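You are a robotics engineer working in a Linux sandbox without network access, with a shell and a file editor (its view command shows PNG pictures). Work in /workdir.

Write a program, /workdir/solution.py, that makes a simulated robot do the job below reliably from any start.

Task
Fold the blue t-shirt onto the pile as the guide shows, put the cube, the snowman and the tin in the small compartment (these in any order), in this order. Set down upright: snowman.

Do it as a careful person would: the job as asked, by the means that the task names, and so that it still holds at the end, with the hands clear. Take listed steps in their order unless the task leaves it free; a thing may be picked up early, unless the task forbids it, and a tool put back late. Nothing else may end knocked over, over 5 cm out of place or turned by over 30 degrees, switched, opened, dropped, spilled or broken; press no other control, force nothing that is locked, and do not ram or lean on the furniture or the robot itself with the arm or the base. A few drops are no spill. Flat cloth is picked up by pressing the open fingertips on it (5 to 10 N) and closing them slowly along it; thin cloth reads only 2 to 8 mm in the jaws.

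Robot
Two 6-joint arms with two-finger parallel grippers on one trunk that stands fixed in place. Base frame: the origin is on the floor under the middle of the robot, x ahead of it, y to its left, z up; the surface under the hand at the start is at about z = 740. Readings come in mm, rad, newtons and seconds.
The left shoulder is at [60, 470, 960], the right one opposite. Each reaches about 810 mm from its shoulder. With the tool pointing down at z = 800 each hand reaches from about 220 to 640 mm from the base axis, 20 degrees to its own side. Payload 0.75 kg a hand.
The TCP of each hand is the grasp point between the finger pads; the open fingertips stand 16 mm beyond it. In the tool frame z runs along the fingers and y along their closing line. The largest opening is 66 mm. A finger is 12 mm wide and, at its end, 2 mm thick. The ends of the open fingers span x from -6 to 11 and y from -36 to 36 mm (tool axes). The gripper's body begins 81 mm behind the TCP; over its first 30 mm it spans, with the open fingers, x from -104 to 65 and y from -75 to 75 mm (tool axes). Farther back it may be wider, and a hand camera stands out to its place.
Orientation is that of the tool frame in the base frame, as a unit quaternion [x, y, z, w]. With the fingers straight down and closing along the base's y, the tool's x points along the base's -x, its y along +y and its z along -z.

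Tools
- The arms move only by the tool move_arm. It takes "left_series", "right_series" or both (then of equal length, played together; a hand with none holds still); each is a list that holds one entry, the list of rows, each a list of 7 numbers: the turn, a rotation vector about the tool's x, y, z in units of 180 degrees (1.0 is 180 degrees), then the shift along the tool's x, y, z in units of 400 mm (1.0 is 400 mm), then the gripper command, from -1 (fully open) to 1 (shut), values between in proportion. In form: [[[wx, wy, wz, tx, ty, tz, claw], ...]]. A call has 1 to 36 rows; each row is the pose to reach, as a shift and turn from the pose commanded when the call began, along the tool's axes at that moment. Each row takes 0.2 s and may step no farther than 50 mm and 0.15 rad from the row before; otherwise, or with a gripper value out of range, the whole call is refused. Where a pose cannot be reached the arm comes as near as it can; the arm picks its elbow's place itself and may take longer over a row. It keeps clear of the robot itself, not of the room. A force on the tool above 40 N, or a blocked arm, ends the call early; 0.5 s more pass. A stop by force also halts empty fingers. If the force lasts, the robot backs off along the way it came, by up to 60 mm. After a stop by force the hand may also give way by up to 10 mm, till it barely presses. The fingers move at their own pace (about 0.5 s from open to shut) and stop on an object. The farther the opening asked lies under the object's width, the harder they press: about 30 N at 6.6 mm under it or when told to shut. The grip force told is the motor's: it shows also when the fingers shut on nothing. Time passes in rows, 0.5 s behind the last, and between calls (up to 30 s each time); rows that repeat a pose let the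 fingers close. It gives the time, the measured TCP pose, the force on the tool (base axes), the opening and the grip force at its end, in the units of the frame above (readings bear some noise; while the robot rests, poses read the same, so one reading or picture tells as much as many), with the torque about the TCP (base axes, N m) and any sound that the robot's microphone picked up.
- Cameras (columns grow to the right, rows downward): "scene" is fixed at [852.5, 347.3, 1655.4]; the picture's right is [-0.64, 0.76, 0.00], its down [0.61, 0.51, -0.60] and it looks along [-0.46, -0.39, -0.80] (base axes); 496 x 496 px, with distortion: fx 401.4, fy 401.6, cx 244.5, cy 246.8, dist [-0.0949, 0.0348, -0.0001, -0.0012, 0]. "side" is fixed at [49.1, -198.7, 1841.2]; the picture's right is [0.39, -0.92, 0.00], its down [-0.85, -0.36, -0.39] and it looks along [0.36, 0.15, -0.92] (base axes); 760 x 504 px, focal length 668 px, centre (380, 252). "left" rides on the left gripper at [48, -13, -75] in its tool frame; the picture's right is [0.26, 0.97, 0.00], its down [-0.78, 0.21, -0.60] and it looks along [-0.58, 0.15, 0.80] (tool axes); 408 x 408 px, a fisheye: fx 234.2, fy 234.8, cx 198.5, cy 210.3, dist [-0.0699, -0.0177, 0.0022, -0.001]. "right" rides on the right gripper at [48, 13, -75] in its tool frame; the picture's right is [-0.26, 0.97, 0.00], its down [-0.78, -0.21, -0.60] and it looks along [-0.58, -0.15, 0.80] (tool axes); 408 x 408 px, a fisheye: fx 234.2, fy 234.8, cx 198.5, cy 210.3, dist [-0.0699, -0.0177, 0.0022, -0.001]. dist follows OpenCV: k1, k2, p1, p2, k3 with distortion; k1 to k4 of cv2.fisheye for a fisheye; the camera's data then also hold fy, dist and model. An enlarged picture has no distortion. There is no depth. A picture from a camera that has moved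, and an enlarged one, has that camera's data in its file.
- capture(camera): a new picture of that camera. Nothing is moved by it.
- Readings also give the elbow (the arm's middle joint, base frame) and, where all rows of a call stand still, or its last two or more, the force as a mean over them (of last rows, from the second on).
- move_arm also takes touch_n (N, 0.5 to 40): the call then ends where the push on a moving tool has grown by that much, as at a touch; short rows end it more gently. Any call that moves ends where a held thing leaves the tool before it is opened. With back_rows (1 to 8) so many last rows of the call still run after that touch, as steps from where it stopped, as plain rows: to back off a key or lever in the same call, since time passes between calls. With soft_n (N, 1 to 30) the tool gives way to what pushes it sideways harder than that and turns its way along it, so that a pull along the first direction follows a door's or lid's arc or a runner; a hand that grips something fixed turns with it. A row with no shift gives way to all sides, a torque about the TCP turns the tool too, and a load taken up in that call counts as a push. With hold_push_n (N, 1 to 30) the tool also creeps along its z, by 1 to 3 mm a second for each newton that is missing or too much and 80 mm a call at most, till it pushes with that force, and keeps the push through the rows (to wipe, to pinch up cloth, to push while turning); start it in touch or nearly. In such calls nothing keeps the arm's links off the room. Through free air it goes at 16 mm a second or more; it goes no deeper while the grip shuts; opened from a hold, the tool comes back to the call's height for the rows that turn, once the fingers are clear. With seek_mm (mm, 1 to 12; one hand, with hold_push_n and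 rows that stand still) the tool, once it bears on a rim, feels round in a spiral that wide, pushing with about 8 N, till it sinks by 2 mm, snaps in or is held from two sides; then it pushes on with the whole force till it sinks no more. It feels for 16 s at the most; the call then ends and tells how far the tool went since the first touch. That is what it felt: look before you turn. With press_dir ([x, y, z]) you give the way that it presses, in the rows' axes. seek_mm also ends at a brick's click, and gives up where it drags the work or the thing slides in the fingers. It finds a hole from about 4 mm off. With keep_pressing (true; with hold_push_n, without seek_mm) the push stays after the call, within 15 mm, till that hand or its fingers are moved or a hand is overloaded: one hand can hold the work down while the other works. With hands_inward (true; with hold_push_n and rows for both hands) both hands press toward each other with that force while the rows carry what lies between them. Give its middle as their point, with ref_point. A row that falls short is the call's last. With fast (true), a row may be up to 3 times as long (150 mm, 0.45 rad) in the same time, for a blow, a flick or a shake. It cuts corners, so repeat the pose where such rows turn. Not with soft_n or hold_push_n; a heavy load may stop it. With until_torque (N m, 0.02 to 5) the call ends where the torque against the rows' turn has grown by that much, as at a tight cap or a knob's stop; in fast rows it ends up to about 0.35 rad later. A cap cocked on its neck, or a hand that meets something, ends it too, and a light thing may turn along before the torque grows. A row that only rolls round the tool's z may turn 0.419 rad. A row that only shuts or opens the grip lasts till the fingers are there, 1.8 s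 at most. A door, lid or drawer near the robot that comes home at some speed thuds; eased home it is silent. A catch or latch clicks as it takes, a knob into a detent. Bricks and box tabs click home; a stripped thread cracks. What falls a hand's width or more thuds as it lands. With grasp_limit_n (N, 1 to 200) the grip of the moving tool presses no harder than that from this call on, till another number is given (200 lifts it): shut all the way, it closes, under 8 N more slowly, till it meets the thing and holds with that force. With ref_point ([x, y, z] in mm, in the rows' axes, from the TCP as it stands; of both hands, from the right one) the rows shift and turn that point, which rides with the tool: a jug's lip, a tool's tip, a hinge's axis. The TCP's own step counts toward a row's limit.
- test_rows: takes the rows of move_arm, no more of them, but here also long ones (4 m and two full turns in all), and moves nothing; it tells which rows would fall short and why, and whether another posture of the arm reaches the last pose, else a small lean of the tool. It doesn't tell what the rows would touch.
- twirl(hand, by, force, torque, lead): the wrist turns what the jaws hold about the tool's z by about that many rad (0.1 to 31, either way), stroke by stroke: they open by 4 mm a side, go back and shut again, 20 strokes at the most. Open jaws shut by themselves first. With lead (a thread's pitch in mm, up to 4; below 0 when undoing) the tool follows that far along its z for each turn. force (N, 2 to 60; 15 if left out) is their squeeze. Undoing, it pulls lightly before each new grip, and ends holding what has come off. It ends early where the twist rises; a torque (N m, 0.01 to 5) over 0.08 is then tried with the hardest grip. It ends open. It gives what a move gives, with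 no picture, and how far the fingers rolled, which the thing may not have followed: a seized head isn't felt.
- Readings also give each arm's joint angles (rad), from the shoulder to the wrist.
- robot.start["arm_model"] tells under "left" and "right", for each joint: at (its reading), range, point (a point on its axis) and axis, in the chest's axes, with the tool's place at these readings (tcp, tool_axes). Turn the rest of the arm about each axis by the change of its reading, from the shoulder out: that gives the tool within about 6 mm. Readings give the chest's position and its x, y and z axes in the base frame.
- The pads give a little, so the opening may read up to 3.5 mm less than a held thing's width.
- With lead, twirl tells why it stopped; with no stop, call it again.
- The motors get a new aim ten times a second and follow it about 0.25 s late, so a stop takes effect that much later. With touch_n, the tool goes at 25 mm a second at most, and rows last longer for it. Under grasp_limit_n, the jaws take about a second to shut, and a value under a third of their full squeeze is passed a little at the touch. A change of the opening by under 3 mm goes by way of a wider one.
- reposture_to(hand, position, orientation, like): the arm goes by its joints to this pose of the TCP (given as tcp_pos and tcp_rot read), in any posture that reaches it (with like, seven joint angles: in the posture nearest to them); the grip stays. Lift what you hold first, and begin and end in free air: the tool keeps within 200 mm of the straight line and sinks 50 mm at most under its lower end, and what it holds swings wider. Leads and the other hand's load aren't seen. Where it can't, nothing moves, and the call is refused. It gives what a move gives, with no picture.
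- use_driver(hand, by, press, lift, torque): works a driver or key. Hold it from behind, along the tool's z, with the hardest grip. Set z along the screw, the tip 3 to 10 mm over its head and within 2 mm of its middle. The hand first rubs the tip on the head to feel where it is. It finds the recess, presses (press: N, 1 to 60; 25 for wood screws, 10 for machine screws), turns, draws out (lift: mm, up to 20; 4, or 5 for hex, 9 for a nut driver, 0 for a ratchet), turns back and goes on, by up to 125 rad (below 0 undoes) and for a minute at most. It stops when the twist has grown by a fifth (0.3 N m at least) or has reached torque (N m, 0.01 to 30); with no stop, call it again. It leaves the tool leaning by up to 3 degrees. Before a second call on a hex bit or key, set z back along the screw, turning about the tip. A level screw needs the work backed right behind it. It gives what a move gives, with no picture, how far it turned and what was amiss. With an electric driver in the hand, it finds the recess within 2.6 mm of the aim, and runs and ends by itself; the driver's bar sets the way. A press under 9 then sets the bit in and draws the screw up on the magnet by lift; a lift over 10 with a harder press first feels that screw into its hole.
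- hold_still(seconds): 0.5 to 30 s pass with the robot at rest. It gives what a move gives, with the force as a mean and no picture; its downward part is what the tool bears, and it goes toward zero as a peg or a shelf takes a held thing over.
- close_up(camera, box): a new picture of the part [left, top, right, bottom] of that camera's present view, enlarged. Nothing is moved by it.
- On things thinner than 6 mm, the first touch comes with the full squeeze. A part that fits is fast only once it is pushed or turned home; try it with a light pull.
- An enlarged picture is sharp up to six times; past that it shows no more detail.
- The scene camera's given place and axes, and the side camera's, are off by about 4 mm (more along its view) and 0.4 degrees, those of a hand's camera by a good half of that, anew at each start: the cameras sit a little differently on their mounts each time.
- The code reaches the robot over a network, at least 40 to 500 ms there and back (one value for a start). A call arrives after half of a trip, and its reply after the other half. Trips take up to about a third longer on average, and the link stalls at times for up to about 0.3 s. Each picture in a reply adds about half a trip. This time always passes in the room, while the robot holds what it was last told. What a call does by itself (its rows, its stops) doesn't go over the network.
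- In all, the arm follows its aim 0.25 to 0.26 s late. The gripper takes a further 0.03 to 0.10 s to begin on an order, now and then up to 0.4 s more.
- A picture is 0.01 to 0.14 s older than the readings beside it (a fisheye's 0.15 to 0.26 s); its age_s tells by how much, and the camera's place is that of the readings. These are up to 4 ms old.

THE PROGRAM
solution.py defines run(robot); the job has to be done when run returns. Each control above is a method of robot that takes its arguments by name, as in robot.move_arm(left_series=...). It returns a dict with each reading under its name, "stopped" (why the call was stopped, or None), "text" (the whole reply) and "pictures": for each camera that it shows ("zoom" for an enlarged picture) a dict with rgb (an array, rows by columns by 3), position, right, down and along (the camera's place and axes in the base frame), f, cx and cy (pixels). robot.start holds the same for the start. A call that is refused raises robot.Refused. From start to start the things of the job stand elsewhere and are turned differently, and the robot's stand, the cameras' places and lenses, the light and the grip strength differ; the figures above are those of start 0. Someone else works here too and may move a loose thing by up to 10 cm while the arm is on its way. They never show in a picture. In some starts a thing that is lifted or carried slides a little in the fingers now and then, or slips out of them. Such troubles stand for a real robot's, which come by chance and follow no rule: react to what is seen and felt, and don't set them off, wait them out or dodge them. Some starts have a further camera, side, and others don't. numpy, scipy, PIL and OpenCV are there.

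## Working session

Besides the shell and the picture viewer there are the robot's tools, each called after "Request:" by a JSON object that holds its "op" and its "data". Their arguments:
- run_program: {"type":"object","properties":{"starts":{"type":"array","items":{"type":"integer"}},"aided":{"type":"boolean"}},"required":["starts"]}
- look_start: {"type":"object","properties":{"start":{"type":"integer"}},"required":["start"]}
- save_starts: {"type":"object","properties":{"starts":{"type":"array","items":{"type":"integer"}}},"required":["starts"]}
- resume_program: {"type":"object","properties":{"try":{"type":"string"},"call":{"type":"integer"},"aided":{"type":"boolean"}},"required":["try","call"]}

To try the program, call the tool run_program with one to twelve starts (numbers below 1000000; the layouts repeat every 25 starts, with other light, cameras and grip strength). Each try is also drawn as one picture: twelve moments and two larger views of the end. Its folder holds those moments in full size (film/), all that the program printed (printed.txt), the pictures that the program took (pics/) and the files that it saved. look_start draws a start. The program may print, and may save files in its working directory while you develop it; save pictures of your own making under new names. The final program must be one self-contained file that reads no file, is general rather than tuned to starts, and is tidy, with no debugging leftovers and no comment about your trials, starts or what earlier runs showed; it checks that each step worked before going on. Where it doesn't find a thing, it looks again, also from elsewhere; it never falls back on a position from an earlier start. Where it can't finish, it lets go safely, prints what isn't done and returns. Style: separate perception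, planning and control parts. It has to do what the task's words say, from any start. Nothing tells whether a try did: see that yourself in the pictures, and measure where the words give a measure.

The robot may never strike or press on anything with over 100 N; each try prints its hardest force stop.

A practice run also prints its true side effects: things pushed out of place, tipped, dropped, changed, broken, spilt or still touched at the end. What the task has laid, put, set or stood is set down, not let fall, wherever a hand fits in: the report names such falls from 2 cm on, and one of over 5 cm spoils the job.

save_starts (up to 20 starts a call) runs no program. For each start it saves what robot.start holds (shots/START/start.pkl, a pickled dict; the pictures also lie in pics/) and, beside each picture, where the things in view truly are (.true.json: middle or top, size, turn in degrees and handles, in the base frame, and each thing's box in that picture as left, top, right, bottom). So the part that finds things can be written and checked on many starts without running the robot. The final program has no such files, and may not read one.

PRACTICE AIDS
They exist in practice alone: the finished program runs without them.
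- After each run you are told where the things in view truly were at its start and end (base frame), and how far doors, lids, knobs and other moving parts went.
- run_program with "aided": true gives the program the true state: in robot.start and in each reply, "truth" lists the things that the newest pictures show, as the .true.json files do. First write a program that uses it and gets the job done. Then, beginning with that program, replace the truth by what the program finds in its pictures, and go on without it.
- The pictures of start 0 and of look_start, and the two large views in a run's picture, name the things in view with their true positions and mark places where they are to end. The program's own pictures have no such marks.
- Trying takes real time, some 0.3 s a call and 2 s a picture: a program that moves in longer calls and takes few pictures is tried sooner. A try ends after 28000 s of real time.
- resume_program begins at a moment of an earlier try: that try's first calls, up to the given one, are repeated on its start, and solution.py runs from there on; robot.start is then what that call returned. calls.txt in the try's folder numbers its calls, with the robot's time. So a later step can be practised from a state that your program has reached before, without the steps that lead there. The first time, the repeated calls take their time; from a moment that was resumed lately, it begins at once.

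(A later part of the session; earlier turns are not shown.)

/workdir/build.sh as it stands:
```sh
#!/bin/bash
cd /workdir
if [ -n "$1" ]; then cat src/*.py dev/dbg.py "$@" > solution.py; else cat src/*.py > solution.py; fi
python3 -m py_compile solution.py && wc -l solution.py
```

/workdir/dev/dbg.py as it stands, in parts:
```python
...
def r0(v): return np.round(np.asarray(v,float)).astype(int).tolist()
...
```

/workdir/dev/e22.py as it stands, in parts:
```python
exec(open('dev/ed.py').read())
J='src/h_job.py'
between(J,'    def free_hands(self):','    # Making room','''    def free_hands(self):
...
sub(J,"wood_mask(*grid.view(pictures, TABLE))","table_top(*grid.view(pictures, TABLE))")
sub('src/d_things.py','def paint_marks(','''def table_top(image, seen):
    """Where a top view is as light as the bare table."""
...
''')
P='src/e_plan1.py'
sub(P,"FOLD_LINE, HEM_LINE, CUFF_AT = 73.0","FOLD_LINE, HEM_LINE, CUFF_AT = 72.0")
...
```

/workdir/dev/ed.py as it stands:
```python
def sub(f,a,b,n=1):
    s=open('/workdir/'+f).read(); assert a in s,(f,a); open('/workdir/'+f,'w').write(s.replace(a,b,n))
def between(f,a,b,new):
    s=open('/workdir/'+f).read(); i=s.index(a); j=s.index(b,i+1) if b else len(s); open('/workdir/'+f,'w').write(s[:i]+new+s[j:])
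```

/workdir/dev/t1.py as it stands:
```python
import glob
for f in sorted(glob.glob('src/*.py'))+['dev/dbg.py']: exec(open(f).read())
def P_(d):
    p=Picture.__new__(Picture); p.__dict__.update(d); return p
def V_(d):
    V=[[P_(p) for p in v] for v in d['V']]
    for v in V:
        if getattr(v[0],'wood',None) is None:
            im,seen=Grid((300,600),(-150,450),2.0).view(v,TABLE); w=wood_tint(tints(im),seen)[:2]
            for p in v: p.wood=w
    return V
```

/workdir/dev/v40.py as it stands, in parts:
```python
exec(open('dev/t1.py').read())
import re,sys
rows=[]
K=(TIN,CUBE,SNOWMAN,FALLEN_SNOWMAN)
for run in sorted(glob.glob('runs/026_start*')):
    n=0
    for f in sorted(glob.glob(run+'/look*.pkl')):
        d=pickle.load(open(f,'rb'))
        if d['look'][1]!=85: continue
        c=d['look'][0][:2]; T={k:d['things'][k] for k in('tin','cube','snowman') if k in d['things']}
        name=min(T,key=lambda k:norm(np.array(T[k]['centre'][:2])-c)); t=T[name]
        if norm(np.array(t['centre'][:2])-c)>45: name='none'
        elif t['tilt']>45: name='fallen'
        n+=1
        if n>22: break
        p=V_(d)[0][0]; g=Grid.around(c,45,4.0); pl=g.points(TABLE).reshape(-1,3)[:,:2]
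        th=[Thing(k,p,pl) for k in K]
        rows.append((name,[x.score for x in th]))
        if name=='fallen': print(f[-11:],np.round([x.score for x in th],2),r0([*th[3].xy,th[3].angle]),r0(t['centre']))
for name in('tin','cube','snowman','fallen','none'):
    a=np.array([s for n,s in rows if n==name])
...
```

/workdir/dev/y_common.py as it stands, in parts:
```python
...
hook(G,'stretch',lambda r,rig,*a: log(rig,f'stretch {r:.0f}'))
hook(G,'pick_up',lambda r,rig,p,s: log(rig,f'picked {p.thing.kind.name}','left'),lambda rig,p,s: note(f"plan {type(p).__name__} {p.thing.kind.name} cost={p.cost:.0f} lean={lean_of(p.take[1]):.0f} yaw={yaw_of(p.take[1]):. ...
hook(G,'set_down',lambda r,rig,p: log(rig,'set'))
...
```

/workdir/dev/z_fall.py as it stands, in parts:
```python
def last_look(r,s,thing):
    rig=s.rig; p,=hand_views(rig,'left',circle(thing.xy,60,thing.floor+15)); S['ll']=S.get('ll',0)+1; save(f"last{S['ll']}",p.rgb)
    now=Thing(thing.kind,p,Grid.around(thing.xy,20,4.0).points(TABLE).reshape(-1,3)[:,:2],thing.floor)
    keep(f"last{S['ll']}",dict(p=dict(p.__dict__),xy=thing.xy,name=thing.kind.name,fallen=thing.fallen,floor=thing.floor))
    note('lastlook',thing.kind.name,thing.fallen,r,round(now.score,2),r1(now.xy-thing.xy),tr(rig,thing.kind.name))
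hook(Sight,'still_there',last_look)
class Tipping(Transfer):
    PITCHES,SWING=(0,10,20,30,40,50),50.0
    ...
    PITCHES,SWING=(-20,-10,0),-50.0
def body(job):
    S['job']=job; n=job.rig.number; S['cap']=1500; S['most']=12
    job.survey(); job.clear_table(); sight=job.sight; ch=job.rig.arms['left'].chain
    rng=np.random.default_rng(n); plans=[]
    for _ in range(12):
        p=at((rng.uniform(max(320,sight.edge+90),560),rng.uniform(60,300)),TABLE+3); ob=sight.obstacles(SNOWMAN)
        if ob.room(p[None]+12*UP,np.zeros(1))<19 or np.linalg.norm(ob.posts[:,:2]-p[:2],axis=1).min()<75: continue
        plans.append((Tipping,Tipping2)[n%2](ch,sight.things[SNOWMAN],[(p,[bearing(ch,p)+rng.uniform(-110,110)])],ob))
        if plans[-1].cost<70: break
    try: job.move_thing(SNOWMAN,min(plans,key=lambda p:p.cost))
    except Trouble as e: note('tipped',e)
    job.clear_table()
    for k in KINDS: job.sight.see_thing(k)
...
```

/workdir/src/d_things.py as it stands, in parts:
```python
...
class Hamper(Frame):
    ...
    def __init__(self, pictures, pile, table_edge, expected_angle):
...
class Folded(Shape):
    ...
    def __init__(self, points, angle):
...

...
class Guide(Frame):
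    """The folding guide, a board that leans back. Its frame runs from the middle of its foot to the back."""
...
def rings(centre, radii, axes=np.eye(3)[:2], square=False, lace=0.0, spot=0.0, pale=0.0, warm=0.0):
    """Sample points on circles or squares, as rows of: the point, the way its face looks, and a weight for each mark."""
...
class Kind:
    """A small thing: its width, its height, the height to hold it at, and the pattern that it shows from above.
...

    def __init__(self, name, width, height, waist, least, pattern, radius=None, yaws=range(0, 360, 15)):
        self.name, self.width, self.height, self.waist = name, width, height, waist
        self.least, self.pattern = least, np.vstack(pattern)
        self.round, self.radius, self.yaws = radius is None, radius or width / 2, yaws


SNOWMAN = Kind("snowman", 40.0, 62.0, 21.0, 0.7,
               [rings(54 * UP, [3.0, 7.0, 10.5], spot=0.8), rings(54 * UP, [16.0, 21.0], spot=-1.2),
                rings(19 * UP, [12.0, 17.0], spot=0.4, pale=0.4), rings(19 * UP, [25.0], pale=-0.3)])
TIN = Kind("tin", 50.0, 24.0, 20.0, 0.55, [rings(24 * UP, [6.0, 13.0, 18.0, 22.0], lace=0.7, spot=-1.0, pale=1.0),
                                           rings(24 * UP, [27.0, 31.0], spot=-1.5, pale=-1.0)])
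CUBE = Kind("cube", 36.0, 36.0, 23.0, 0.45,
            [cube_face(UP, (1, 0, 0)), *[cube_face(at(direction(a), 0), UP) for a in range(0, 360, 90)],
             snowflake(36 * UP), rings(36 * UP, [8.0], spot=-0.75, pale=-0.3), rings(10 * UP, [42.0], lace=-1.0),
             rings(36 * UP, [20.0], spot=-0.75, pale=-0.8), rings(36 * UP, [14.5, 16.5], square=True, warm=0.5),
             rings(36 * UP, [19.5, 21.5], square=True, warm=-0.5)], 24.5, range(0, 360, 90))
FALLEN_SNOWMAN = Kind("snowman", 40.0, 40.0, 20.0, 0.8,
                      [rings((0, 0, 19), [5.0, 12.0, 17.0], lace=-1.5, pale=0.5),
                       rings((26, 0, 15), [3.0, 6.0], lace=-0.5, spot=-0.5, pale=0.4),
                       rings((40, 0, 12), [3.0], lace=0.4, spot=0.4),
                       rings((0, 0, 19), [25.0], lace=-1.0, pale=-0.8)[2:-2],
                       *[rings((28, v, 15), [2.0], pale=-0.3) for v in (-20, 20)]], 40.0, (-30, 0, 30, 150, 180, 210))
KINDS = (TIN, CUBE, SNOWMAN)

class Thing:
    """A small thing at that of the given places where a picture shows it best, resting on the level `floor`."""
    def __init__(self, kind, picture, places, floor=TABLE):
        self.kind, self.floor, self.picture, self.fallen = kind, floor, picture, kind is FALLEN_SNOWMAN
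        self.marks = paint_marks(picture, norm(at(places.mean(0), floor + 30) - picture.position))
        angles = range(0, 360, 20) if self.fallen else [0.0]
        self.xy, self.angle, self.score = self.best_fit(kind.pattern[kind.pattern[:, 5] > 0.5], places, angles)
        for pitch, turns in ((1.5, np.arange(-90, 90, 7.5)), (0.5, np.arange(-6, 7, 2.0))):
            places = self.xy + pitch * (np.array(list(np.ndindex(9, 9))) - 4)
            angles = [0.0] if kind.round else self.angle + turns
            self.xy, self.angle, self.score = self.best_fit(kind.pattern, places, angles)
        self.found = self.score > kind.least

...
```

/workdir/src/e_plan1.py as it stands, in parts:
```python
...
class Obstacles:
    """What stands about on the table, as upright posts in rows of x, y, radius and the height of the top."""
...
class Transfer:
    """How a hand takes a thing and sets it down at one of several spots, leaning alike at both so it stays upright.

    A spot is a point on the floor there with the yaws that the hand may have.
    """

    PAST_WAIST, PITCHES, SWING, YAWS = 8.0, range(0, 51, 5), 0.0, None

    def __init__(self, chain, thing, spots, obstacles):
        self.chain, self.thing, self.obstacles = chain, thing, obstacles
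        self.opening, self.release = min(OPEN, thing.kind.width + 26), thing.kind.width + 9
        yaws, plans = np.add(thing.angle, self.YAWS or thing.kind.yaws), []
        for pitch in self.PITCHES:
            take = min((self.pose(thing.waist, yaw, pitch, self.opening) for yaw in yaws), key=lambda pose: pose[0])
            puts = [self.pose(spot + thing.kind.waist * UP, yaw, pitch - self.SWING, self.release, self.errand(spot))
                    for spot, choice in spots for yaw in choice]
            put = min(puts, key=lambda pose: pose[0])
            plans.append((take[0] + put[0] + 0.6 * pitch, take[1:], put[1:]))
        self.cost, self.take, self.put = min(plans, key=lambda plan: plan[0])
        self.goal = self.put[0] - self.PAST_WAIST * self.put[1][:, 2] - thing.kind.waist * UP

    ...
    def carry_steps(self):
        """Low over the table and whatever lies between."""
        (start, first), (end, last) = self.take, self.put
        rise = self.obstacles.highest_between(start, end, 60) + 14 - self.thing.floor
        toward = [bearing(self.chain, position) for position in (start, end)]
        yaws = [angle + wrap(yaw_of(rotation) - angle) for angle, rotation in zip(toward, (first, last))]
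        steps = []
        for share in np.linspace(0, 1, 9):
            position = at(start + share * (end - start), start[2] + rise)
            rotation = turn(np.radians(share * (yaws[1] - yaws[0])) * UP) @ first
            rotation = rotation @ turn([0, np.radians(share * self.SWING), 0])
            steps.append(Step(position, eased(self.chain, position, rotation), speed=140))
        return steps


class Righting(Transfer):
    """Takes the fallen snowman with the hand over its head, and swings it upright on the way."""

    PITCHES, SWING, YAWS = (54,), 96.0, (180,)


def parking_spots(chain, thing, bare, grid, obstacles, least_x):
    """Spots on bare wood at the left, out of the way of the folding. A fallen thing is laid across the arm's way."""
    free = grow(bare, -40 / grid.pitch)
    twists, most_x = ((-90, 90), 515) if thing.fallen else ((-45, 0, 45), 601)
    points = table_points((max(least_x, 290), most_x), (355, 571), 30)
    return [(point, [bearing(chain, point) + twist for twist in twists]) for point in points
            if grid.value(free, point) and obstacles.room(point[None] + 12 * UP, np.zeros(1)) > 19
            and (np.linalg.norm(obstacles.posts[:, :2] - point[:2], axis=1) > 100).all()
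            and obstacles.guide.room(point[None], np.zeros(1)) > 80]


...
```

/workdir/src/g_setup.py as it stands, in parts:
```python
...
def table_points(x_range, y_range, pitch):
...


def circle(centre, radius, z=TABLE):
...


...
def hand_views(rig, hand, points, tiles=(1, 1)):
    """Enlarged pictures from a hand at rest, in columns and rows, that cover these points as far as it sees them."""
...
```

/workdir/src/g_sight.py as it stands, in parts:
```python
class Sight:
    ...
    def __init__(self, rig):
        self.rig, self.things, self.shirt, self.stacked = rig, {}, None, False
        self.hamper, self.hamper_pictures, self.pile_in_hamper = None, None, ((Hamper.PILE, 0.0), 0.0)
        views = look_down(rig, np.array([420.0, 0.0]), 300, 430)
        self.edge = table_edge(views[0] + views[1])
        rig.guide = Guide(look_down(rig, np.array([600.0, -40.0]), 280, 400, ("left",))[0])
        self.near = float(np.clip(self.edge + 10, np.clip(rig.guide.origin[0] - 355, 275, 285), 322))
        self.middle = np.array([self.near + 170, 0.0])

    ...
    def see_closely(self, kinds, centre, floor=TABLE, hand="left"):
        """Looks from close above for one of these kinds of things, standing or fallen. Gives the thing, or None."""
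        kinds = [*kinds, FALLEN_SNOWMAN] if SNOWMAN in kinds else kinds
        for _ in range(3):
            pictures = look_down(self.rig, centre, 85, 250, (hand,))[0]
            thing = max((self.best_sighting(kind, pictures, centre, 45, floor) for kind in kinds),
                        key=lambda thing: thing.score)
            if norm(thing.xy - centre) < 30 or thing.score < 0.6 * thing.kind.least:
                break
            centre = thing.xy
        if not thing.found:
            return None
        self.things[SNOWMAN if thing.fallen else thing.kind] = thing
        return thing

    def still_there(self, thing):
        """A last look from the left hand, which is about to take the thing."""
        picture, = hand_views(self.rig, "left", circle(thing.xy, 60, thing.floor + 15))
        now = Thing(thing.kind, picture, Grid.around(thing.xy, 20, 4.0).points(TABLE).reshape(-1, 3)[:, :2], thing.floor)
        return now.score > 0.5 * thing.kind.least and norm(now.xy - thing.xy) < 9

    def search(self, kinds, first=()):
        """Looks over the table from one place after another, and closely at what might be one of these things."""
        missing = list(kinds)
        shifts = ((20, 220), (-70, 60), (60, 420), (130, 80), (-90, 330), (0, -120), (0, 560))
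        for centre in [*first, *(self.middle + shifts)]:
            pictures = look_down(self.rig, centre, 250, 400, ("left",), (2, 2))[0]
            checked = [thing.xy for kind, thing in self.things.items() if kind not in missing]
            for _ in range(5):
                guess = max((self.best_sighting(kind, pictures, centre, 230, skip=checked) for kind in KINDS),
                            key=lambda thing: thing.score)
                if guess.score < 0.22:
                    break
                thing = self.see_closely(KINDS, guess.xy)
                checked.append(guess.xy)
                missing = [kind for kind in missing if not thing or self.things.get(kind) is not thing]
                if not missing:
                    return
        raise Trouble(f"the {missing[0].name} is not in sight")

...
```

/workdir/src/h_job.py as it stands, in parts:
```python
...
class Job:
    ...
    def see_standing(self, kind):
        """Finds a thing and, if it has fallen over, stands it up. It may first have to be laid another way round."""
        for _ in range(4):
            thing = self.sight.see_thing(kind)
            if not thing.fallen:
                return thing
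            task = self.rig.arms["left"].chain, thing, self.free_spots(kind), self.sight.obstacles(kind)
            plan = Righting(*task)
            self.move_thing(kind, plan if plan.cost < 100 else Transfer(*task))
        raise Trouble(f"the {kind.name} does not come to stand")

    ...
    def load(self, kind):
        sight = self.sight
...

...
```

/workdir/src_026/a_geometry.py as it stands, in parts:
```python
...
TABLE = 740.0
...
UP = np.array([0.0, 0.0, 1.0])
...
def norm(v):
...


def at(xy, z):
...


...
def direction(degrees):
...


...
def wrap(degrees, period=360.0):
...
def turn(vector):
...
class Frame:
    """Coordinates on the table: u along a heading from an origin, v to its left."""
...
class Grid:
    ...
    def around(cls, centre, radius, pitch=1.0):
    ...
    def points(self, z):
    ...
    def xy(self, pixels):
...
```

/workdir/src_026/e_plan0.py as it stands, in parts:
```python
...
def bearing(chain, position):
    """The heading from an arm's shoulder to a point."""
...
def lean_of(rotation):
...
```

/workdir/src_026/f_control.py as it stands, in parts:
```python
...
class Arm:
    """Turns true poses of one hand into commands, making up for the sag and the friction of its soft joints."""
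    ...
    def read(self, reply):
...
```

```bash
cd /workdir; for n in 135 127 128 145; do echo == $n; grep -E "lastlook|^plan|^!!|tipped|picked|Error" runs/028_start$n/log.txt | cut -c1-170; done; python3 - <<'E'
import cv2,glob,numpy as np
fs=sorted(glob.glob('runs/028_start135/last*.jpg'))[:3]+sorted(glob.glob('runs/028_start127/last*.jpg'))[:5]+sorted(glob.glob('runs/028_start128/last*.jpg'))[:4]
ims=[cv2.resize(cv2.imread(f),(300,300)) for f in fs]
while len(ims)%4: ims.append(ims[0]*0)
cv2.imwrite('tmp/m.png',np.vstack([np.hstack(ims[i:i+4]) for i in range(0,len(ims),4)])); print(fs)
E
```

```text
== 135
plan Transfer cube cost=4 lean=0 yaw=-8->-9 goal=[541, 391, 740]
lastlook cube False True 1.4 [0.0, 1.0] ([530, 238, 758], 173.0, 0)
[120 t=183.2 real=280] picked cube | l aim=[530, 237, 755] d=[-3.0, 1.0, -2.0] rot=[0.2, 0.5, 0.1] F=[2, -1, 4] gap=35.1 q=[27, 48, 72, -2, 60, 20]
plan Transfer snowman cost=38 lean=45 yaw=-45->-57 goal=[421, 391, 740]
lastlook snowman False False 0.7 [-7.5, 8.0] ([594, 25, 771], -3.0, 0)
!! pick_up: Trouble('the snowman is no longer in its place')
plan Transfer snowman cost=38 lean=45 yaw=-45->-57 goal=[421, 391, 740]
lastlook snowman False False 0.76 [-8.0, 7.5] ([594, 25, 771], -3.0, 0)
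!! pick_up: Trouble('the snowman is no longer in its place')
plan Transfer snowman cost=38 lean=45 yaw=-45->-57 goal=[421, 391, 740]
lastlook snowman False False 0.72 [-9.0, 9.0] ([594, 25, 771], -3.0, 0)
!! pick_up: Trouble('the snowman is no longer in its place')
plan Transfer snowman cost=38 lean=45 yaw=-45->-57 goal=[421, 391, 740]
lastlook snowman False False 0.72 [-8.0, 9.5] ([594, 25, 771], -3.0, 0)
!! pick_up: Trouble('the snowman is no longer in its place')
== 127
plan Transfer cube cost=19 lean=0 yaw=-15->-13 goal=[391, 391, 740]
lastlook cube False True 1.54 [0.0, 1.0] ([433, 159, 758], 166.0, 0)
[121 t=159.8 real=260] picked cube | l aim=[432, 156, 755] d=[-2.5, 1.9, -2.7] rot=[0.3, 0.3, 0.1] F=[1, 0, 5] gap=34.8 q=[41, 42, 85, -2, 54, 25]
plan Transfer tin cost=19 lean=20 yaw=-45->-9 goal=[571, 391, 740]
lastlook tin False True 1.0 [0.0, 0.5] ([561, 71, 752], 70.0, 0)
[142 t=191.6 real=305] picked tin | l aim=[562, 66, 752] d=[1.8, 0.5, 1.2] rot=[-0.1, -0.2, 0.1] F=[-6, 5, 2] gap=48.0 q=[38, 60, 50, 1, 50, -8]
plan Tipping2 snowman cost=-5 lean=20 yaw=-15->-92 goal=[386, 110, 743]
lastlook snowman False True 1.12 [0.5, 0.0] ([462, 319, 771], 121.0, 0)
[157 t=213.9 real=336] picked snowman | l aim=[459, 318, 753] d=[-1.0, 1.5, -1.9] rot=[0.1, 0.4, -0.3] F=[4, 0, 4] gap=38.0 q=[20, 46, 80, -1, 75, 4]
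tipped the snowman does not stand where it was set down
plan Righting snowman cost=53 lean=54 yaw=-94->-89 goal=[515, 481, 740]
lastlook snowman True False 0.96 [0.5, -24.0] ([390, 153, 757], -12.0, 101)
!! pick_up: Trouble('the snowman is no longer in its place')
plan Righting snowman cost=53 lean=54 yaw=-100->-89 goal=[515, 481, 740]
lastlook snowman True False 0.95 [1.5, -24.5] ([390, 153, 757], -12.0, 101)
!! pick_up: Trouble('the snowman is no longer in its place')
plan Righting snowman cost=53 lean=54 yaw=-97->-89 goal=[515, 481, 740]
lastlook snowman True False 0.97 [2.0, -23.5] ([390, 153, 757], -12.0, 101)
!! pick_up: Trouble('the snowman is no longer in its place')
plan Righting snowman cost=53 lean=54 yaw=-98->-89 goal=[515, 481, 740]
lastlook snowman True False 0.96 [2.0, -24.0] ([390, 153, 757], -12.0, 101)
!! pick_up: Trouble('the snowman is no longer in its place')
== 128
plan Transfer tin cost=17 lean=0 yaw=-45->-4 goal=[331, 451, 740]
lastlook tin False True 1.0 [1.5, -1.0] ([314, 231, 752], 147.0, 0)
[115 t=149.3 real=240] picked tin | l aim=[313, 234, 752] d=[-2.7, 0.7, -1.3] rot=[0.3, 0.4, -0.4] F=[0, 0, 3] gap=47.9 q=[44, 23, 122, 1, 34, 2]
plan Transfer cube cost=18 lean=0 yaw=4->-10 goal=[511, 391, 740]
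lastlook cube False True 1.48 [-0.5, -0.5] ([403, 265, 758], 93.0, 0)
[139 t=180.8 real=286] picked cube | l aim=[402, 270, 755] d=[-1.0, -0.2, -0.5] rot=[0.1, 0.4, 0.2] F=[0, 0, 2] gap=34.7 q=[31, 29, 110, 1, 40, 38]
plan Tipping snowman cost=32 lean=40 yaw=30->-50 goal=[481, 173, 743]
lastlook snowman False True 0.83 [-1.5, -2.5] ([402, 355, 771], 91.0, 0)
[162 t=218.4 real=337] picked snowman | l aim=[402, 363, 755] d=[2.0, -1.6, -0.5] rot=[-0.5, -0.3, 0.5] F=[-2, 3, 2] gap=38.1 q=[39, 26, 134, -87, 35, 154]
tipped the snowman does not stand where it was set down
plan Transfer snowman cost=20 lean=0 yaw=-48->-70 goal=[335, 571, 740]
lastlook snowman True True 1.18 [1.5, -1.0] ([508, 133, 757], 43.0, 101)
[189 t=254.3 real=387] picked snowman | l aim=[500, 148, 755] d=[-3.2, 1.2, -2.0] rot=[0.4, 0.5, -0.3] F=[-6, 5, 2] gap=38.1 q=[37, 52, 64, 1, 63, -7]
plan Transfer snowman cost=10 lean=0 yaw=75->-73 goal=[395, 571, 740]
lastlook snowman True True 1.16 [-0.5, 2.0] ([342, 552, 756], 23.0, 101)
[207 t=282.6 real=428] picked snowman | l aim=[331, 570, 752] d=[-2.1, -0.7, -0.9] rot=[-0.1, 0.2, 0.4] F=[2, 1, 3] gap=39.4 q=[-20, 17, 135, 0, 27, 60]
plan Righting snowman cost=43 lean=54 yaw=-42->104 goal=[455, 571, 740]
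lastlook snowman True False 0.9 [27.5, -22.0] ([391, 576, 756], -132.0, 101)
!! pick_up: Trouble('the snowman is no longer in its place')
plan Righting snowman cost=43 lean=54 yaw=-42->104 goal=[455, 571, 740]
lastlook snowman True False 0.66 [-3.0, 3.0] ([391, 576, 756], -132.0, 101)
!! pick_up: Trouble('the snowman is no longer in its place')
plan Righting snowman cost=43 lean=54 yaw=-42->104 goal=[455, 571, 740]
lastlook snowman True False 0.91 [27.5, -20.5] ([391, 576, 756], -132.0, 101)
!! pick_up: Trouble('the snowman is no longer in its place')
plan Righting snowman cost=43 lean=54 yaw=-42->104 goal=[455, 571, 740]
lastlook snowman True False 0.89 [28.0, -21.0] ([391, 576, 756], -132.0, 101)
!! pick_up: Trouble('the snowman is no longer in its place')
== 145
plan Transfer tin cost=13 lean=0 yaw=-30->-4 goal=[331, 451, 740]
lastlook tin False True 1.0 [2.0, 1.0] ([518, 245, 752], -132.0, 0)
[128 t=166.0 real=256] picked tin | l aim=[512, 246, 752] d=[-3.6, 1.5, -3.0] rot=[0.5, 0.6, -0.4] F=[-2, 2, 2] gap=48.0 q=[27, 45, 79, 0, 55, 1]
plan Tipping2 snowman cost=33 lean=20 yaw=-15->41 goal=[465, 124, 743]
lastlook snowman False True 1.1 [0.5, -1.0] ([547, 331, 771], 51.0, 0)
[143 t=188.6 real=285] picked snowman | l aim=[539, 335, 753] d=[-3.1, -0.3, -3.1] rot=[0.0, 0.4, -0.3] F=[1, 0, 0] gap=38.0 q=[16, 60, 51, 0, 88, 5]
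tipped the snowman does not stand where it was set down
plan Transfer snowman cost=14 lean=0 yaw=10->-101 goal=[485, 391, 740]
lastlook snowman True True 1.05 [-2.5, 2.0] ([439, 94, 757], 135.0, 101)
[170 t=228.6 real=338] picked snowman | l aim=[446, 105, 755] d=[-2.4, 0.2, -2.8] rot=[0.4, 0.2, 0.1] F=[-2, 3, 3] gap=39.2 q=[44, 50, 69, 0, 61, 58]
plan Righting snowman cost=43 lean=54 yaw=-81->-100 goal=[515, 391, 740]
lastlook snowman True False 0.57 [-5.0, 13.5] ([482, 402, 757], 19.0, 101)
!! pick_up: Trouble('the snowman is no longer in its place')
plan Righting snowman cost=43 lean=54 yaw=-84->-100 goal=[515, 391, 740]
lastlook snowman True False 0.58 [-4.0, 9.0] ([482, 402, 757], 19.0, 101)
!! pick_up: Trouble('the snowman is no longer in its place')
plan Righting snowman cost=44 lean=54 yaw=-94->-100 goal=[515, 391, 740]
lastlook snowman True True 0.57 [0.5, 9.5] ([482, 402, 757], 19.0, 101)
[210 t=288.5 real=420] picked snowman | l aim=[475, 387, 755] d=[-4.0, 0.4, -4.0] rot=[-0.1, 0.2, 0.5] F=[2, 2, 2] gap=37.3 q=[-12, 46, 99, 57, 67, -139]
['runs/028_start135/last1.jpg', 'runs/028_start135/last2.jpg', 'runs/028_start135/last3.jpg', 'runs/028_start127/last1.jpg', 'runs/028_start127/last2.jpg', 'runs/028_start127/last3.jpg', 'runs/028_start127/last4.jpg', 'runs/028_start127/last5.jpg', 'runs/028_start128/last1.jpg', 'runs/028_start128/last2.jpg', 'runs/028_start128/last3.jpg', 'runs/028_start128/last4.jpg']
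```

View /workdir/tmp/m.png

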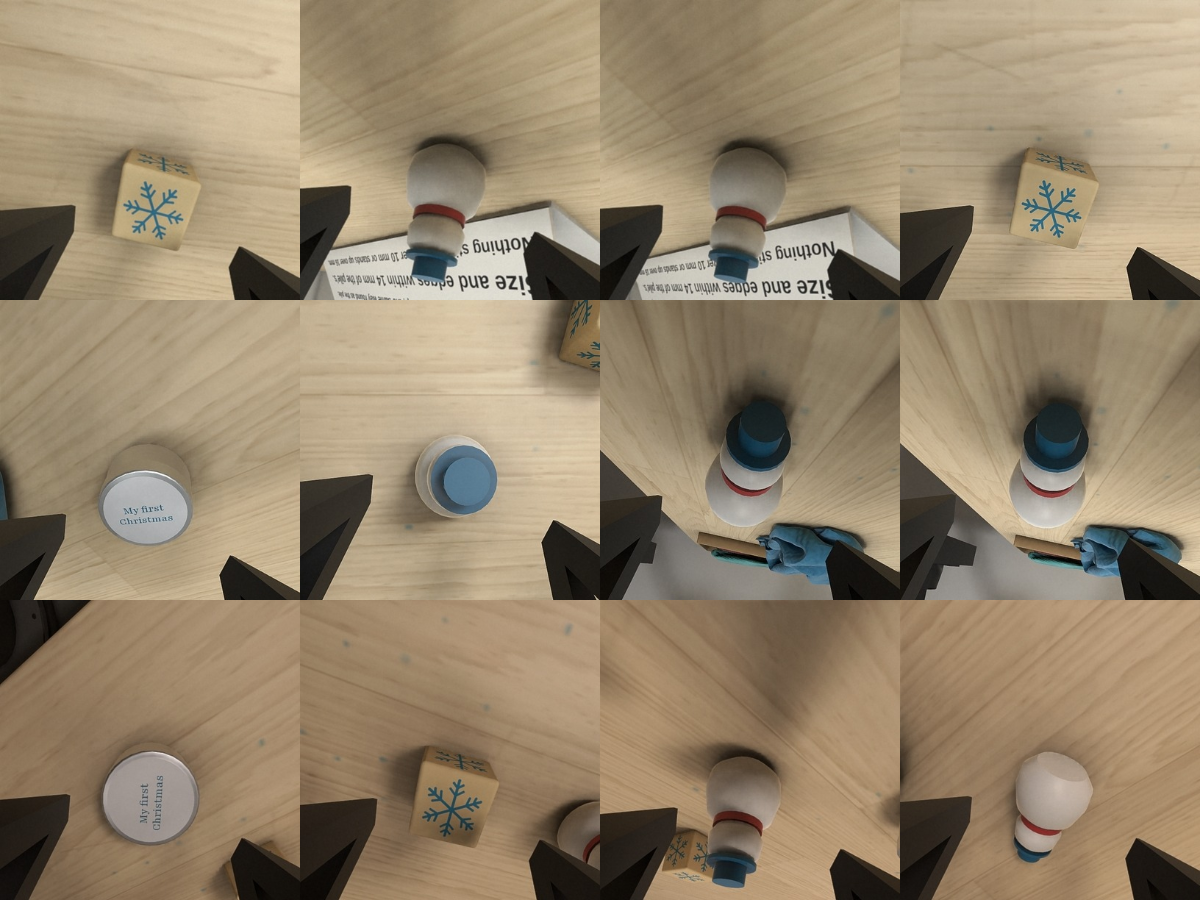

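```bash
cd /workdir && cat > dev/v42.py <<'E'
exec(open('dev/t1.py').read())
K={'tin':TIN,'cube':CUBE,'snowman':SNOWMAN}; R={}
for f in sorted(glob.glob('runs/028_start*/last*.pkl')):
    d=pickle.load(open(f,'rb')); p=P_(d['p']); k=FALLEN_SNOWMAN if d['fallen'] else K[d['name']]
    s=Thing(k,p,d['xy'][None],d['floor']).score/k.least
    o=[Thing(k,p,(d['xy']+r*direction(a))[None],d['floor']).score/k.least for r in(45,) for a in range(0,360,60)]
    R.setdefault((d['name'],d['fallen']),[]).append((round(s,2),round(max(o),2),round(np.median(o),2)))
for k,v in R.items(): print(k,[tuple(map(float,x)) for x in sorted(v)])
E
python3 dev/v42.py; for n in 126 130 131 141; do echo == $n; grep -E "lastlook|^plan|^!!|tipped|Error" runs/028_start$n/log.txt | cut -c1-130 | tail -12; done; tail -5 runs/028_start145/log.txt | cut -c1-150
```

```text
('snowman', False) [(0.01, 0.0, 0.0), (0.97, 0.29, 0.06), (0.97, 0.5, 0.06), (0.99, 0.3, 0.06), (1.08, 0.54, 0.05), (1.19, 0.0, -0.01), (1.54, 0.05, -0.02), (1.55, 0.01, -0.01), (1.56, 0.03, -0.01), (1.57, 0.0, -0.01), (1.57, 0.04, -0.02), (1.59, 0.01, -0.0), (1.6, 0.02, -0.01), (1.6, 0.04, -0.03), (1.6, 0.04, -0.0)]
('tin', False) [(1.81, 0.0, -0.06), (1.82, -0.1, -0.12), (1.82, -0.09, -0.11), (1.82, -0.07, -0.11), (1.82, -0.07, -0.1), (1.82, -0.06, -0.11), (1.82, -0.04, -0.09)]
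('snowman', True) [(0.18, 0.47, 0.12), (0.24, 0.46, 0.19), (0.25, 0.48, 0.18), (0.27, 0.47, 0.22), (0.4, 0.61, 0.57), (0.4, 0.62, 0.45), (0.42, 0.6, 0.58), (0.46, 0.62, 0.46), (0.47, 0.92, 0.54), (0.51, 0.92, 0.52), (0.52, 0.91, 0.51), (0.64, 1.15, 0.54), (0.65, 0.8, 0.52), (0.66, 0.78, 0.5), (0.68, 0.94, 0.53), (0.7, 0.93, 0.59), (0.71, 0.78, 0.51), (0.71, 0.99, 0.54), (0.74, 1.01, 0.68), (0.74, 1.1, 0.68), (0.75, 1.07, 0.71), (0.78, 1.1, 0.69), (0.78, 1.14, 0.71), (0.81, 0.98, 0.61), (0.81, 1.07, 0.66), (0.82, 1.08, 0.65), (0.82, 1.08, 0.67), (1.28, 0.44, 0.37), (1.3, 0.41, 0.34), (1.31, 0.42, 0.34), (1.35, 0.42, 0.36), (1.41, 0.63, 0.45), (1.43, 0.48, 0.41), (1.45, 0.56, 0.49), (1.48, 0.47, 0.4)]
('cube', False) [(2.92, 0.16, 0.1), (3.1, 0.07, 0.04), (3.22, 0.12, 0.06), (3.29, 0.11, 0.05), (3.39, 0.71, 0.19), (3.43, 0.24, 0.06)]
== 126
plan Righting snowman cost=52 lean=54 yaw=50->-106 goal=[335, 391, 740]
lastlook snowman True False 0.25 [17.0, -10.5] ([321, 278, 771], 129.0, 45)
!! pick_up: Trouble('the snowman is no longer in its place')
plan Righting snowman cost=52 lean=54 yaw=45->-106 goal=[335, 391, 740]
lastlook snowman True False 0.21 [-13.5, -9.5] ([321, 278, 771], 129.0, 45)
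!! pick_up: Trouble('the snowman is no longer in its place')
plan Righting snowman cost=52 lean=54 yaw=51->-106 goal=[335, 391, 740]
lastlook snowman True False 0.31 [22.0, -8.0] ([321, 278, 771], 129.0, 45)
!! pick_up: Trouble('the snowman is no longer in its place')
plan Righting snowman cost=52 lean=54 yaw=48->-106 goal=[335, 391, 740]
lastlook snowman True False 0.3 [13.5, -9.0] ([321, 278, 771], 129.0, 45)
!! pick_up: Trouble('the snowman is no longer in its place')
== 130
plan Righting snowman cost=41 lean=54 yaw=-51->99 goal=[515, 541, 740]
lastlook snowman True False 0.96 [19.5, -21.5] ([507, 554, 756], -135.0, 101)
!! pick_up: Trouble('the snowman is no longer in its place')
plan Righting snowman cost=42 lean=54 yaw=-54->99 goal=[515, 541, 740]
lastlook snowman True False 0.98 [23.0, -23.5] ([507, 554, 756], -135.0, 101)
!! pick_up: Trouble('the snowman is no longer in its place')
plan Righting snowman cost=41 lean=54 yaw=-51->99 goal=[515, 541, 740]
lastlook snowman True False 0.97 [20.5, -22.5] ([507, 554, 756], -135.0, 101)
!! pick_up: Trouble('the snowman is no longer in its place')
plan Righting snowman cost=42 lean=54 yaw=-62->99 goal=[515, 541, 740]
lastlook snowman True False 1.0 [19.0, -23.5] ([507, 554, 756], -135.0, 101)
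!! pick_up: Trouble('the snowman is no longer in its place')
== 131
plan Righting snowman cost=42 lean=54 yaw=45->80 goal=[335, 421, 740]
lastlook snowman True False 0.97 [27.0, 24.0] ([323, 387, 756], -65.0, 101)
!! pick_up: Trouble('the snowman is no longer in its place')
plan Righting snowman cost=42 lean=54 yaw=45->80 goal=[335, 421, 740]
lastlook snowman True False 0.94 [27.5, 26.0] ([323, 387, 756], -65.0, 101)
!! pick_up: Trouble('the snowman is no longer in its place')
plan Righting snowman cost=42 lean=54 yaw=42->80 goal=[335, 421, 740]
lastlook snowman True False 0.94 [27.0, 27.5] ([323, 387, 756], -65.0, 101)
!! pick_up: Trouble('the snowman is no longer in its place')
plan Righting snowman cost=42 lean=54 yaw=42->-100 goal=[335, 421, 740]
lastlook snowman True False 0.97 [25.5, 21.5] ([323, 387, 756], -65.0, 101)
!! pick_up: Trouble('the snowman is no longer in its place')
== 141
plan Righting snowman cost=44 lean=54 yaw=98->-101 goal=[455, 391, 740]
lastlook snowman True False 0.95 [-11.0, 28.0] ([454, 381, 757], 24.0, 101)
!! pick_up: Trouble('the snowman is no longer in its place')
plan Righting snowman cost=45 lean=54 yaw=102->-101 goal=[455, 391, 740]
lastlook snowman True False 0.94 [-11.0, 28.5] ([454, 381, 757], 24.0, 101)
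!! pick_up: Trouble('the snowman is no longer in its place')
plan Righting snowman cost=45 lean=54 yaw=100->-101 goal=[455, 391, 740]
lastlook snowman True False 0.95 [-11.0, 28.0] ([454, 381, 757], 24.0, 101)
!! pick_up: Trouble('the snowman is no longer in its place')
plan Righting snowman cost=44 lean=54 yaw=100->-101 goal=[455, 391, 740]
lastlook snowman True False 0.95 [-10.5, 27.0] ([454, 381, 757], 24.0, 101)
!! pick_up: Trouble('the snowman is no longer in its place')
  tin look33 r=45 [332, 452, 0] s=1.00 true=([336, 450, 752], -105.0, 0)
  cube look34 r=45 [375, 340, -32] s=1.19 true=([380, 339, 758], -122.0, 0)
  snowman look35 r=45 [518, 388, 0] s=1.10 true=([523, 386, 771], -92.0, 0)
  snowman look35 r=45 [480, 366, 30] s=0.54 true=([523, 386, 771], -92.0, 0)
[232 t=316.8 real=460] end
```

```bash
cd /workdir && grep -h -B1 -A2 "lastlook snowman False False 0\.[0-3]" runs/028_start*/log.txt | cut -c1-150; python3 - <<'E'
import sys; sys.path.insert(0,'dev')
from ed import *
f='src/d_things.py'
sub(f,"radius=None, yaws=range(0, 360, 15)):","radius=None, yaws=range(0, 360, 15), tilt=0):")
sub(f,"self.least, self.pattern = least, np.vstack(pattern)","self.least, self.pattern, self.tilt = least, np.vstack(pattern), tilt")
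between(f,'FALLEN_SNOWMAN = Kind','KINDS = ','')
sub(f,'''SNOWMAN = Kind("snowman", 40.0, 62.0''','''def fallen_snowman(tilt, waist):
    """The snowman with its body's middle at the height `waist`, and its head tilted toward the heading 0."""
    body, axis = waist * UP, turn([0, np.radians(tilt), 0])[:, 2]
    pattern = [rings(body - 2 * axis, [5.0, 11.0, 15.0], lace=-1.5, spot=-0.5, pale=0.5),
               rings(body + 25 * axis, [3.0, 6.0], lace=-0.5, spot=-0.5, pale=0.4),
               rings(body + 39 * axis, [3.0], lace=0.4, spot=0.4), rings(body, [25.0], lace=-1.0, pale=-0.8)[2:-2],
               *[rings(body + 28 * axis + (0, v, 0), [2.0], pale=-0.3) for v in (-20, 20)]]
    return Kind("snowman", 40.0, 40.0, waist, 0.8, pattern, 40.0, (-30, 0, 30, 150, 180, 210), tilt)


SNOWMAN = Kind("snowman", 40.0, 62.0''')
sub(f,"KINDS = (TIN, CUBE, SNOWMAN)","KINDS, FALLEN_SNOWMEN = (TIN, CUBE, SNOWMAN), (fallen_snowman(101, 20.0), fallen_snowman(45, 23.0))")
sub(f,"kind is FALLEN_SNOWMAN","kind.tilt > 0")
f='src/g_sight.py'
sub(f,"[*kinds, FALLEN_SNOWMAN]","[*kinds, *FALLEN_SNOWMEN]")
between(f,'    def still_there','    def search','''    def still_there(self, thing):
        """A last look from the left hand, which is about to take the thing. It is not doubted twice in one place."""
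        doubted, self.last_aim = norm(thing.xy - self.last_aim) < 5, thing.xy
        if doubted or thing.fallen:
            return True
        picture, = hand_views(self.rig, "left", circle(thing.xy, 60, thing.floor + 15))
        return Thing(thing.kind, picture, thing.xy[None], thing.floor).score > 0.6 * thing.kind.least

''')
sub(f,"self.rig, self.things, self.shirt, self.stacked = rig, {}, None, False","self.rig, self.things, self.last_aim, self.shirt, self.stacked = rig, {}, np.zeros(2), None, False")
f='src/e_plan1.py'
between(f,'class Righting','def parking_spots','')
sub(f,"    A spot is a point on the floor there with the yaws that the hand may have.\n","""    A spot is a point on the floor there with the yaws that the hand may have. With `swing` the hand comes from over
    the head of a fallen thing and turns it up by so many degrees on the way.
""")
sub(f,"    PAST_WAIST, PITCHES, SWING, YAWS = 8.0, range(0, 51, 5), 0.0, None\n","    PAST_WAIST, LEAST_PITCH, MOST_PITCH = 8.0, -42, 54\n")
sub(f,"""spots, obstacles):
        self.chain, self.thing, self.obstacles = chain, thing, obstacles
""","""spots, obstacles, swing=0):
        self.chain, self.thing, self.obstacles, self.swing = chain, thing, obstacles, swing
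""")
sub(f,"self.YAWS or thing.kind.yaws","[180] if swing else thing.kind.yaws")
sub(f,"for pitch in self.PITCHES:","for pitch in range(max(self.LEAST_PITCH + swing, 0), self.MOST_PITCH + 1, 5):")
sub(f,"pitch - self.SWING","pitch - swing"); sub(f,"share * self.SWING","share * self.swing")
f='src/h_job.py'
sub(f,"plan = Righting(*task)","plan = Transfer(*task, min(thing.kind.tilt, Transfer.MOST_PITCH - Transfer.LEAST_PITCH))")
sub('dev/y_common.py',"{type(p).__name__}","swing{p.swing} tilt{p.thing.kind.tilt}")
between('dev/z_fall.py','class Tipping','def body','')
sub('dev/z_fall.py',"plans.append((Tipping,Tipping2)[n%2](ch,sight.things[SNOWMAN],[(p,[bearing(ch,p)+rng.uniform(-110,110)])],ob))","""th=copy.copy(sight.things[SNOWMAN]); plans+=[]
        for a in range(0,360,30):
            th=copy.copy(th); th.angle=a; plans.append(Transfer(ch,th,[(p,[bearing(ch,p)+tw])],ob,(50,-50,45)[n%3]))
        plans.sort(key=lambda p:-p.cost)""")
sub('dev/z_fall.py',"        p=at((rng","        tw=rng.uniform(-110,110); p=at((rng")
sub('dev/z_fall.py',"Grid.around(thing.xy,20,4.0).points(TABLE).reshape(-1,3)[:,:2]","thing.xy[None]")
sub('dev/v40.py','FALLEN_SNOWMAN)','*FALLEN_SNOWMEN)')
sub('dev/v40.py',"runs/026_start*","runs/028_start*")
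sub('dev/v40.py',"elif t['tilt']>45: name='fallen'","elif t['tilt']>60: name='fallen'\n        elif t['tilt']>20: name='lean'")
sub('dev/v40.py',"'fallen','none'","'fallen','lean','none'")
sub('dev/v40.py',"if name=='fallen': print(f[-11:],np.round([x.score for x in th],2),r0([*th[3].xy,th[3].angle]),r0(t['centre']))","""if name in('fallen','lean'):
            b=max(th[3:],key=lambda x:x.score); print(f[-15:],np.round([x.score for x in th],2),r0(b.xy+10*np.sin(np.radians(t['tilt']))*direction(b.angle)-t['centre'][:2]),r0(wrap(b.angle-t['yaw']+90)))""")
E
python3 dev/v40.py
```

```text
plan Transfer snowman cost=3 lean=0 yaw=-45->-16 goal=[331, 391, 740]
lastlook snowman False False 0.01 [15.0, 16.5] ([364, 245, 771], -106.0, 0)
!! pick_up: Trouble('the snowman is no longer in its place')
[139 t=261.6 real=365] free_hands
127/look019.pkl [0.62 0.   0.26 1.19 1.18] [-1, -2] -166
127/look020.pkl [0.62 0.57 0.27 1.19 1.12] [0, -3] -174
127/look022.pkl [0.62 0.64 0.27 1.19 1.12] [-1, -3] -176
127/look024.pkl [0.61 0.66 0.27 1.19 1.12] [0, -3] -176
127/look026.pkl [0.55 0.15 0.45 1.2  1.14] [-2, -3] -171
127/look028.pkl [0.61 0.66 0.27 1.19 1.13] [-1, -3] -176
128/look021.pkl [0.64 0.65 0.31 1.26 1.22] [2, 7] -6
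128/look024.pkl [0.64 0.64 0.31 1.26 1.22] [1, 7] -6
128/look026.pkl [0.61 0.21 0.44 1.28 1.05] [-8, 7] -8
128/look027.pkl [0.6  0.18 0.44 1.27 1.05] [-9, 6] -8
128/look029.pkl [0.7  0.52 0.3  1.27 1.22] [-7, 4] 0
128/look030.pkl [0.72 0.52 0.3  1.27 1.21] [-7, 4] 0
128/look032.pkl [0.71 0.52 0.3  1.27 1.2 ] [-6, 5] 2
128/look034.pkl [0.71 0.53 0.3  1.27 1.21] [-7, 3] 0
128/look036.pkl [0.71 0.53 0.3  1.27 1.21] [-7, 3] 0
130/look019.pkl [0.63 0.1  0.26 1.22 1.18] [0, 0] -12
130/look022.pkl [0.65 0.58 0.26 1.22 1.16] [-1, -1] -12
130/look024.pkl [0.64 0.64 0.26 1.22 1.03] [-5, 2] -12
130/look025.pkl [0.64 0.63 0.26 1.23 1.04] [-5, 2] -8
130/look027.pkl [0.56 0.16 0.44 1.23 1.06] [-3, 3] -10
130/look028.pkl [0.56 0.17 0.44 1.23 1.06] [-3, 4] -10
130/look030.pkl [0.66 0.53 0.28 1.2  1.17] [-1, 0] -12
130/look031.pkl [0.66 0.52 0.28 1.2  1.14] [-3, -1] -6
130/look033.pkl [0.66 0.5  0.28 1.2  1.15] [-4, -1] -8
130/look035.pkl [0.66 0.49 0.28 1.2  1.14] [-3, -1] -6
131/look023.pkl [0.57 0.12 0.23 1.13 1.07] [0, 0] 14
131/look025.pkl [0.57 0.63 0.24 1.14 0.99] [0, 1] 12
131/look027.pkl [0.55 0.21 0.44 1.19 1.04] [-1, 2] 18
131/look028.pkl [0.55 0.2  0.43 1.19 1.03] [-1, 3] 18
131/look030.pkl [0.55 0.21 0.43 1.19 1.04] [-2, 2] 18
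131/look032.pkl [0.54 0.2  0.43 1.18 1.05] [-2, 2] 20
131/look034.pkl [0.54 0.18 0.43 1.19 1.03] [-1, 2] 24
141/look023.pkl [0.6  0.6  0.25 1.17 1.13] [3, -3] -12
141/look025.pkl [0.61 0.6  0.26 1.19 1.11] [3, -3] -12
141/look027.pkl [0.63 0.65 0.26 1.2  1.02] [4, 0] -10
141/look028.pkl [0.62 0.65 0.26 1.2  1.02] [5, -1] -16
141/look030.pkl [0.63 0.63 0.26 1.2  1.03] [3, -1] -12
141/look032.pkl [0.64 0.62 0.27 1.21 1.03] [4, -1] -12
141/look034.pkl [0.63 0.62 0.26 1.2  1.01] [4, -1] -14
145/look017.pkl [0.53 0.17 0.25 1.15 1.1 ] [-3, 2] 177
145/look018.pkl [0.52 0.17 0.45 1.16 0.96] [-2, 2] 179
145/look021.pkl [0.55 0.15 0.42 1.17 0.99] [-2, 3] 175
145/look023.pkl [0.59 0.62 0.24 1.16 1.11] [-6, 1] 162
145/look024.pkl [0.59 0.62 0.24 1.17 1.11] [-6, 1] 164
145/look026.pkl [0.59 0.62 0.24 1.16 1.11] [-6, 2] 166
145/look028.pkl [0.6  0.63 0.25 1.16 1.1 ] [-5, 1] 166
tin 34 min [0.98 0.   0.27 0.74 0.73] med [1.   0.02 0.27 0.77 0.77] max [1.   0.16 0.27 0.78 0.79]
cube 36 min [0.15 1.07 0.02 0.14 0.14] med [0.17 1.21 0.04 0.19 0.2 ] max [0.19 1.4  0.97 0.64 0.64]
snowman 36 min [0.   0.   1.09 0.51 0.49] med [0.03 0.02 1.12 0.54 0.52] max [0.33 1.15 1.14 0.73 0.66]
fallen 46 min [0.52 0.   0.23 1.13 0.96] med [0.61 0.53 0.27 1.2  1.11] max [0.72 0.66 0.45 1.28 1.22]
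none 8 min [0.   0.01 0.   0.14 0.08] med [0.25 0.11 0.13 0.35 0.36] max [0.65 0.24 0.32 1.25 1.22]
```

```bash
cd /workdir && sed -i -e "s#runs/028_start\*#runs/028_start126#" -e "s/n>22/n>60/" dev/v40.py && python3 dev/v40.py; grep -E "snowman look" runs/028_start126/log.txt | cut -c1-120 | tail -22
```

```text
126/look041.pkl [0.37 0.13 0.93 1.   1.02] [14, 7] -178
126/look042.pkl [0.39 0.13 0.91 1.03 1.06] [14, 7] -176
126/look044.pkl [0.39 0.14 0.91 1.03 1.06] [13, 6] 172
126/look046.pkl [0.39 0.16 0.91 1.03 1.06] [14, 7] -180
126/look048.pkl [0.39 0.16 0.91 1.02 1.05] [13, 7] -176
tin 4 min [0.98 0.   0.27 0.74 0.75] med [1.   0.02 0.27 0.77 0.78] max [1.   0.02 0.27 0.78 0.78]
cube 4 min [0.16 1.31 0.03 0.21 0.22] med [0.17 1.31 0.49 0.43 0.43] max [0.17 1.33 0.97 0.64 0.64]
snowman 8 min [0.   0.   1.12 0.51 0.51] med [0.11 0.58 1.13 0.52 0.52] max [0.17 1.15 1.13 0.54 0.53]
lean 5 min [0.37 0.13 0.91 1.   1.02] med [0.39 0.14 0.91 1.03 1.06] max [0.39 0.16 0.93 1.03 1.06]
none 7 min [0.   0.01 0.   0.14 0.08] med [0.18 0.09 0.08 0.3  0.35] max [0.4  0.24 0.19 0.45 0.5 ]
  snowman look26 r=230 [372, 244, 0] s=1.07 true=([364, 245, 771], -106.0, 0)
  snowman look27 r=45 [372, 244, 0] s=1.13 true=([364, 245, 771], -106.0, 0)
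  snowman look27 r=45 [346, 283, 306] s=0.51 true=([364, 245, 771], -106.0, 0)
  snowman look28 r=45 [372, 248, 0] s=0.94 true=([364, 245, 771], -106.0, 0)
  snowman look28 r=45 [372, 283, 270] s=0.64 true=([364, 245, 771], -106.0, 0)
  snowman look29 r=230 [372, 245, 0] s=1.02 true=([364, 245, 771], -106.0, 0)
  snowman look30 r=45 [371, 244, 0] s=1.13 true=([364, 245, 771], -106.0, 0)
  snowman look30 r=45 [344, 282, 310] s=0.52 true=([364, 245, 771], -106.0, 0)
  snowman look32 r=45 [371, 244, 0] s=1.13 true=([364, 245, 771], -106.0, 0)
  snowman look32 r=45 [344, 282, 300] s=0.52 true=([364, 245, 771], -106.0, 0)
  snowman look33 r=45 [361, 392, 0] s=1.12 true=([355, 393, 771], -120.0, 0)
  snowman look33 r=45 [324, 368, 34] s=0.52 true=([355, 393, 771], -120.0, 0)
  snowman look41 r=45 [318, 265, 0] s=0.90 true=([321, 278, 771], 129.0, 45)
  snowman look41 r=45 [344, 296, 234] s=0.98 true=([321, 278, 771], 129.0, 45)
  snowman look42 r=45 [318, 265, 0] s=0.88 true=([321, 278, 771], 129.0, 45)
  snowman look42 r=45 [343, 295, 230] s=1.00 true=([321, 278, 771], 129.0, 45)
  snowman look44 r=45 [318, 268, 0] s=0.90 true=([321, 278, 771], 129.0, 45)
  snowman look44 r=45 [344, 294, 225] s=0.99 true=([321, 278, 771], 129.0, 45)
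  snowman look46 r=45 [319, 268, 0] s=0.89 true=([321, 278, 771], 129.0, 45)
  snowman look46 r=45 [344, 295, 230] s=1.00 true=([321, 278, 771], 129.0, 45)
  snowman look48 r=45 [318, 268, 0] s=0.90 true=([321, 278, 771], 129.0, 45)
  snowman look48 r=45 [344, 294, 228] s=0.99 true=([321, 278, 771], 129.0, 45)
```

```bash
cd /workdir && ./build.sh dev/y_common.py dev/z_fall.py && python3 - <<'E'
exec(open('dev/t1.py').read())
st=pickle.load(open('cache/start135.pkl','rb')); arm=Arm('left',st); ch=arm.chain
gd=Guide.__new__(Guide); Frame.__init__(gd,(706,-147),14); ob=Obstacles(gd)
class Th:
    kind=FALLEN_SNOWMEN[0]; floor=TABLE; fallen=True; angle=90; xy=np.array([450.,400])
    @property
    def waist(s): return at(s.xy,760)
spots=[(p,[bearing(ch,p)+t for t in(-90,90)]) for p in table_points((300,515),(355,571),60)]
for sw in (96,45,0,-50): p=Transfer(ch,Th(),spots,ob,sw); print(sw,p.cost,lean_of(p.take[1]),lean_of(p.put[1]),len(p.carry_steps()))
E
```

```text
2676 solution.py
96 43.60478116767551 54.0 42.00000000000001 9
45 13.056319766571821 3.0000000000000444 42.00000000000001 9
0 9.41335214422565 0.0 8.537736462515939e-07 9
-50 11.160069160459106 0.0 50.0 9
```

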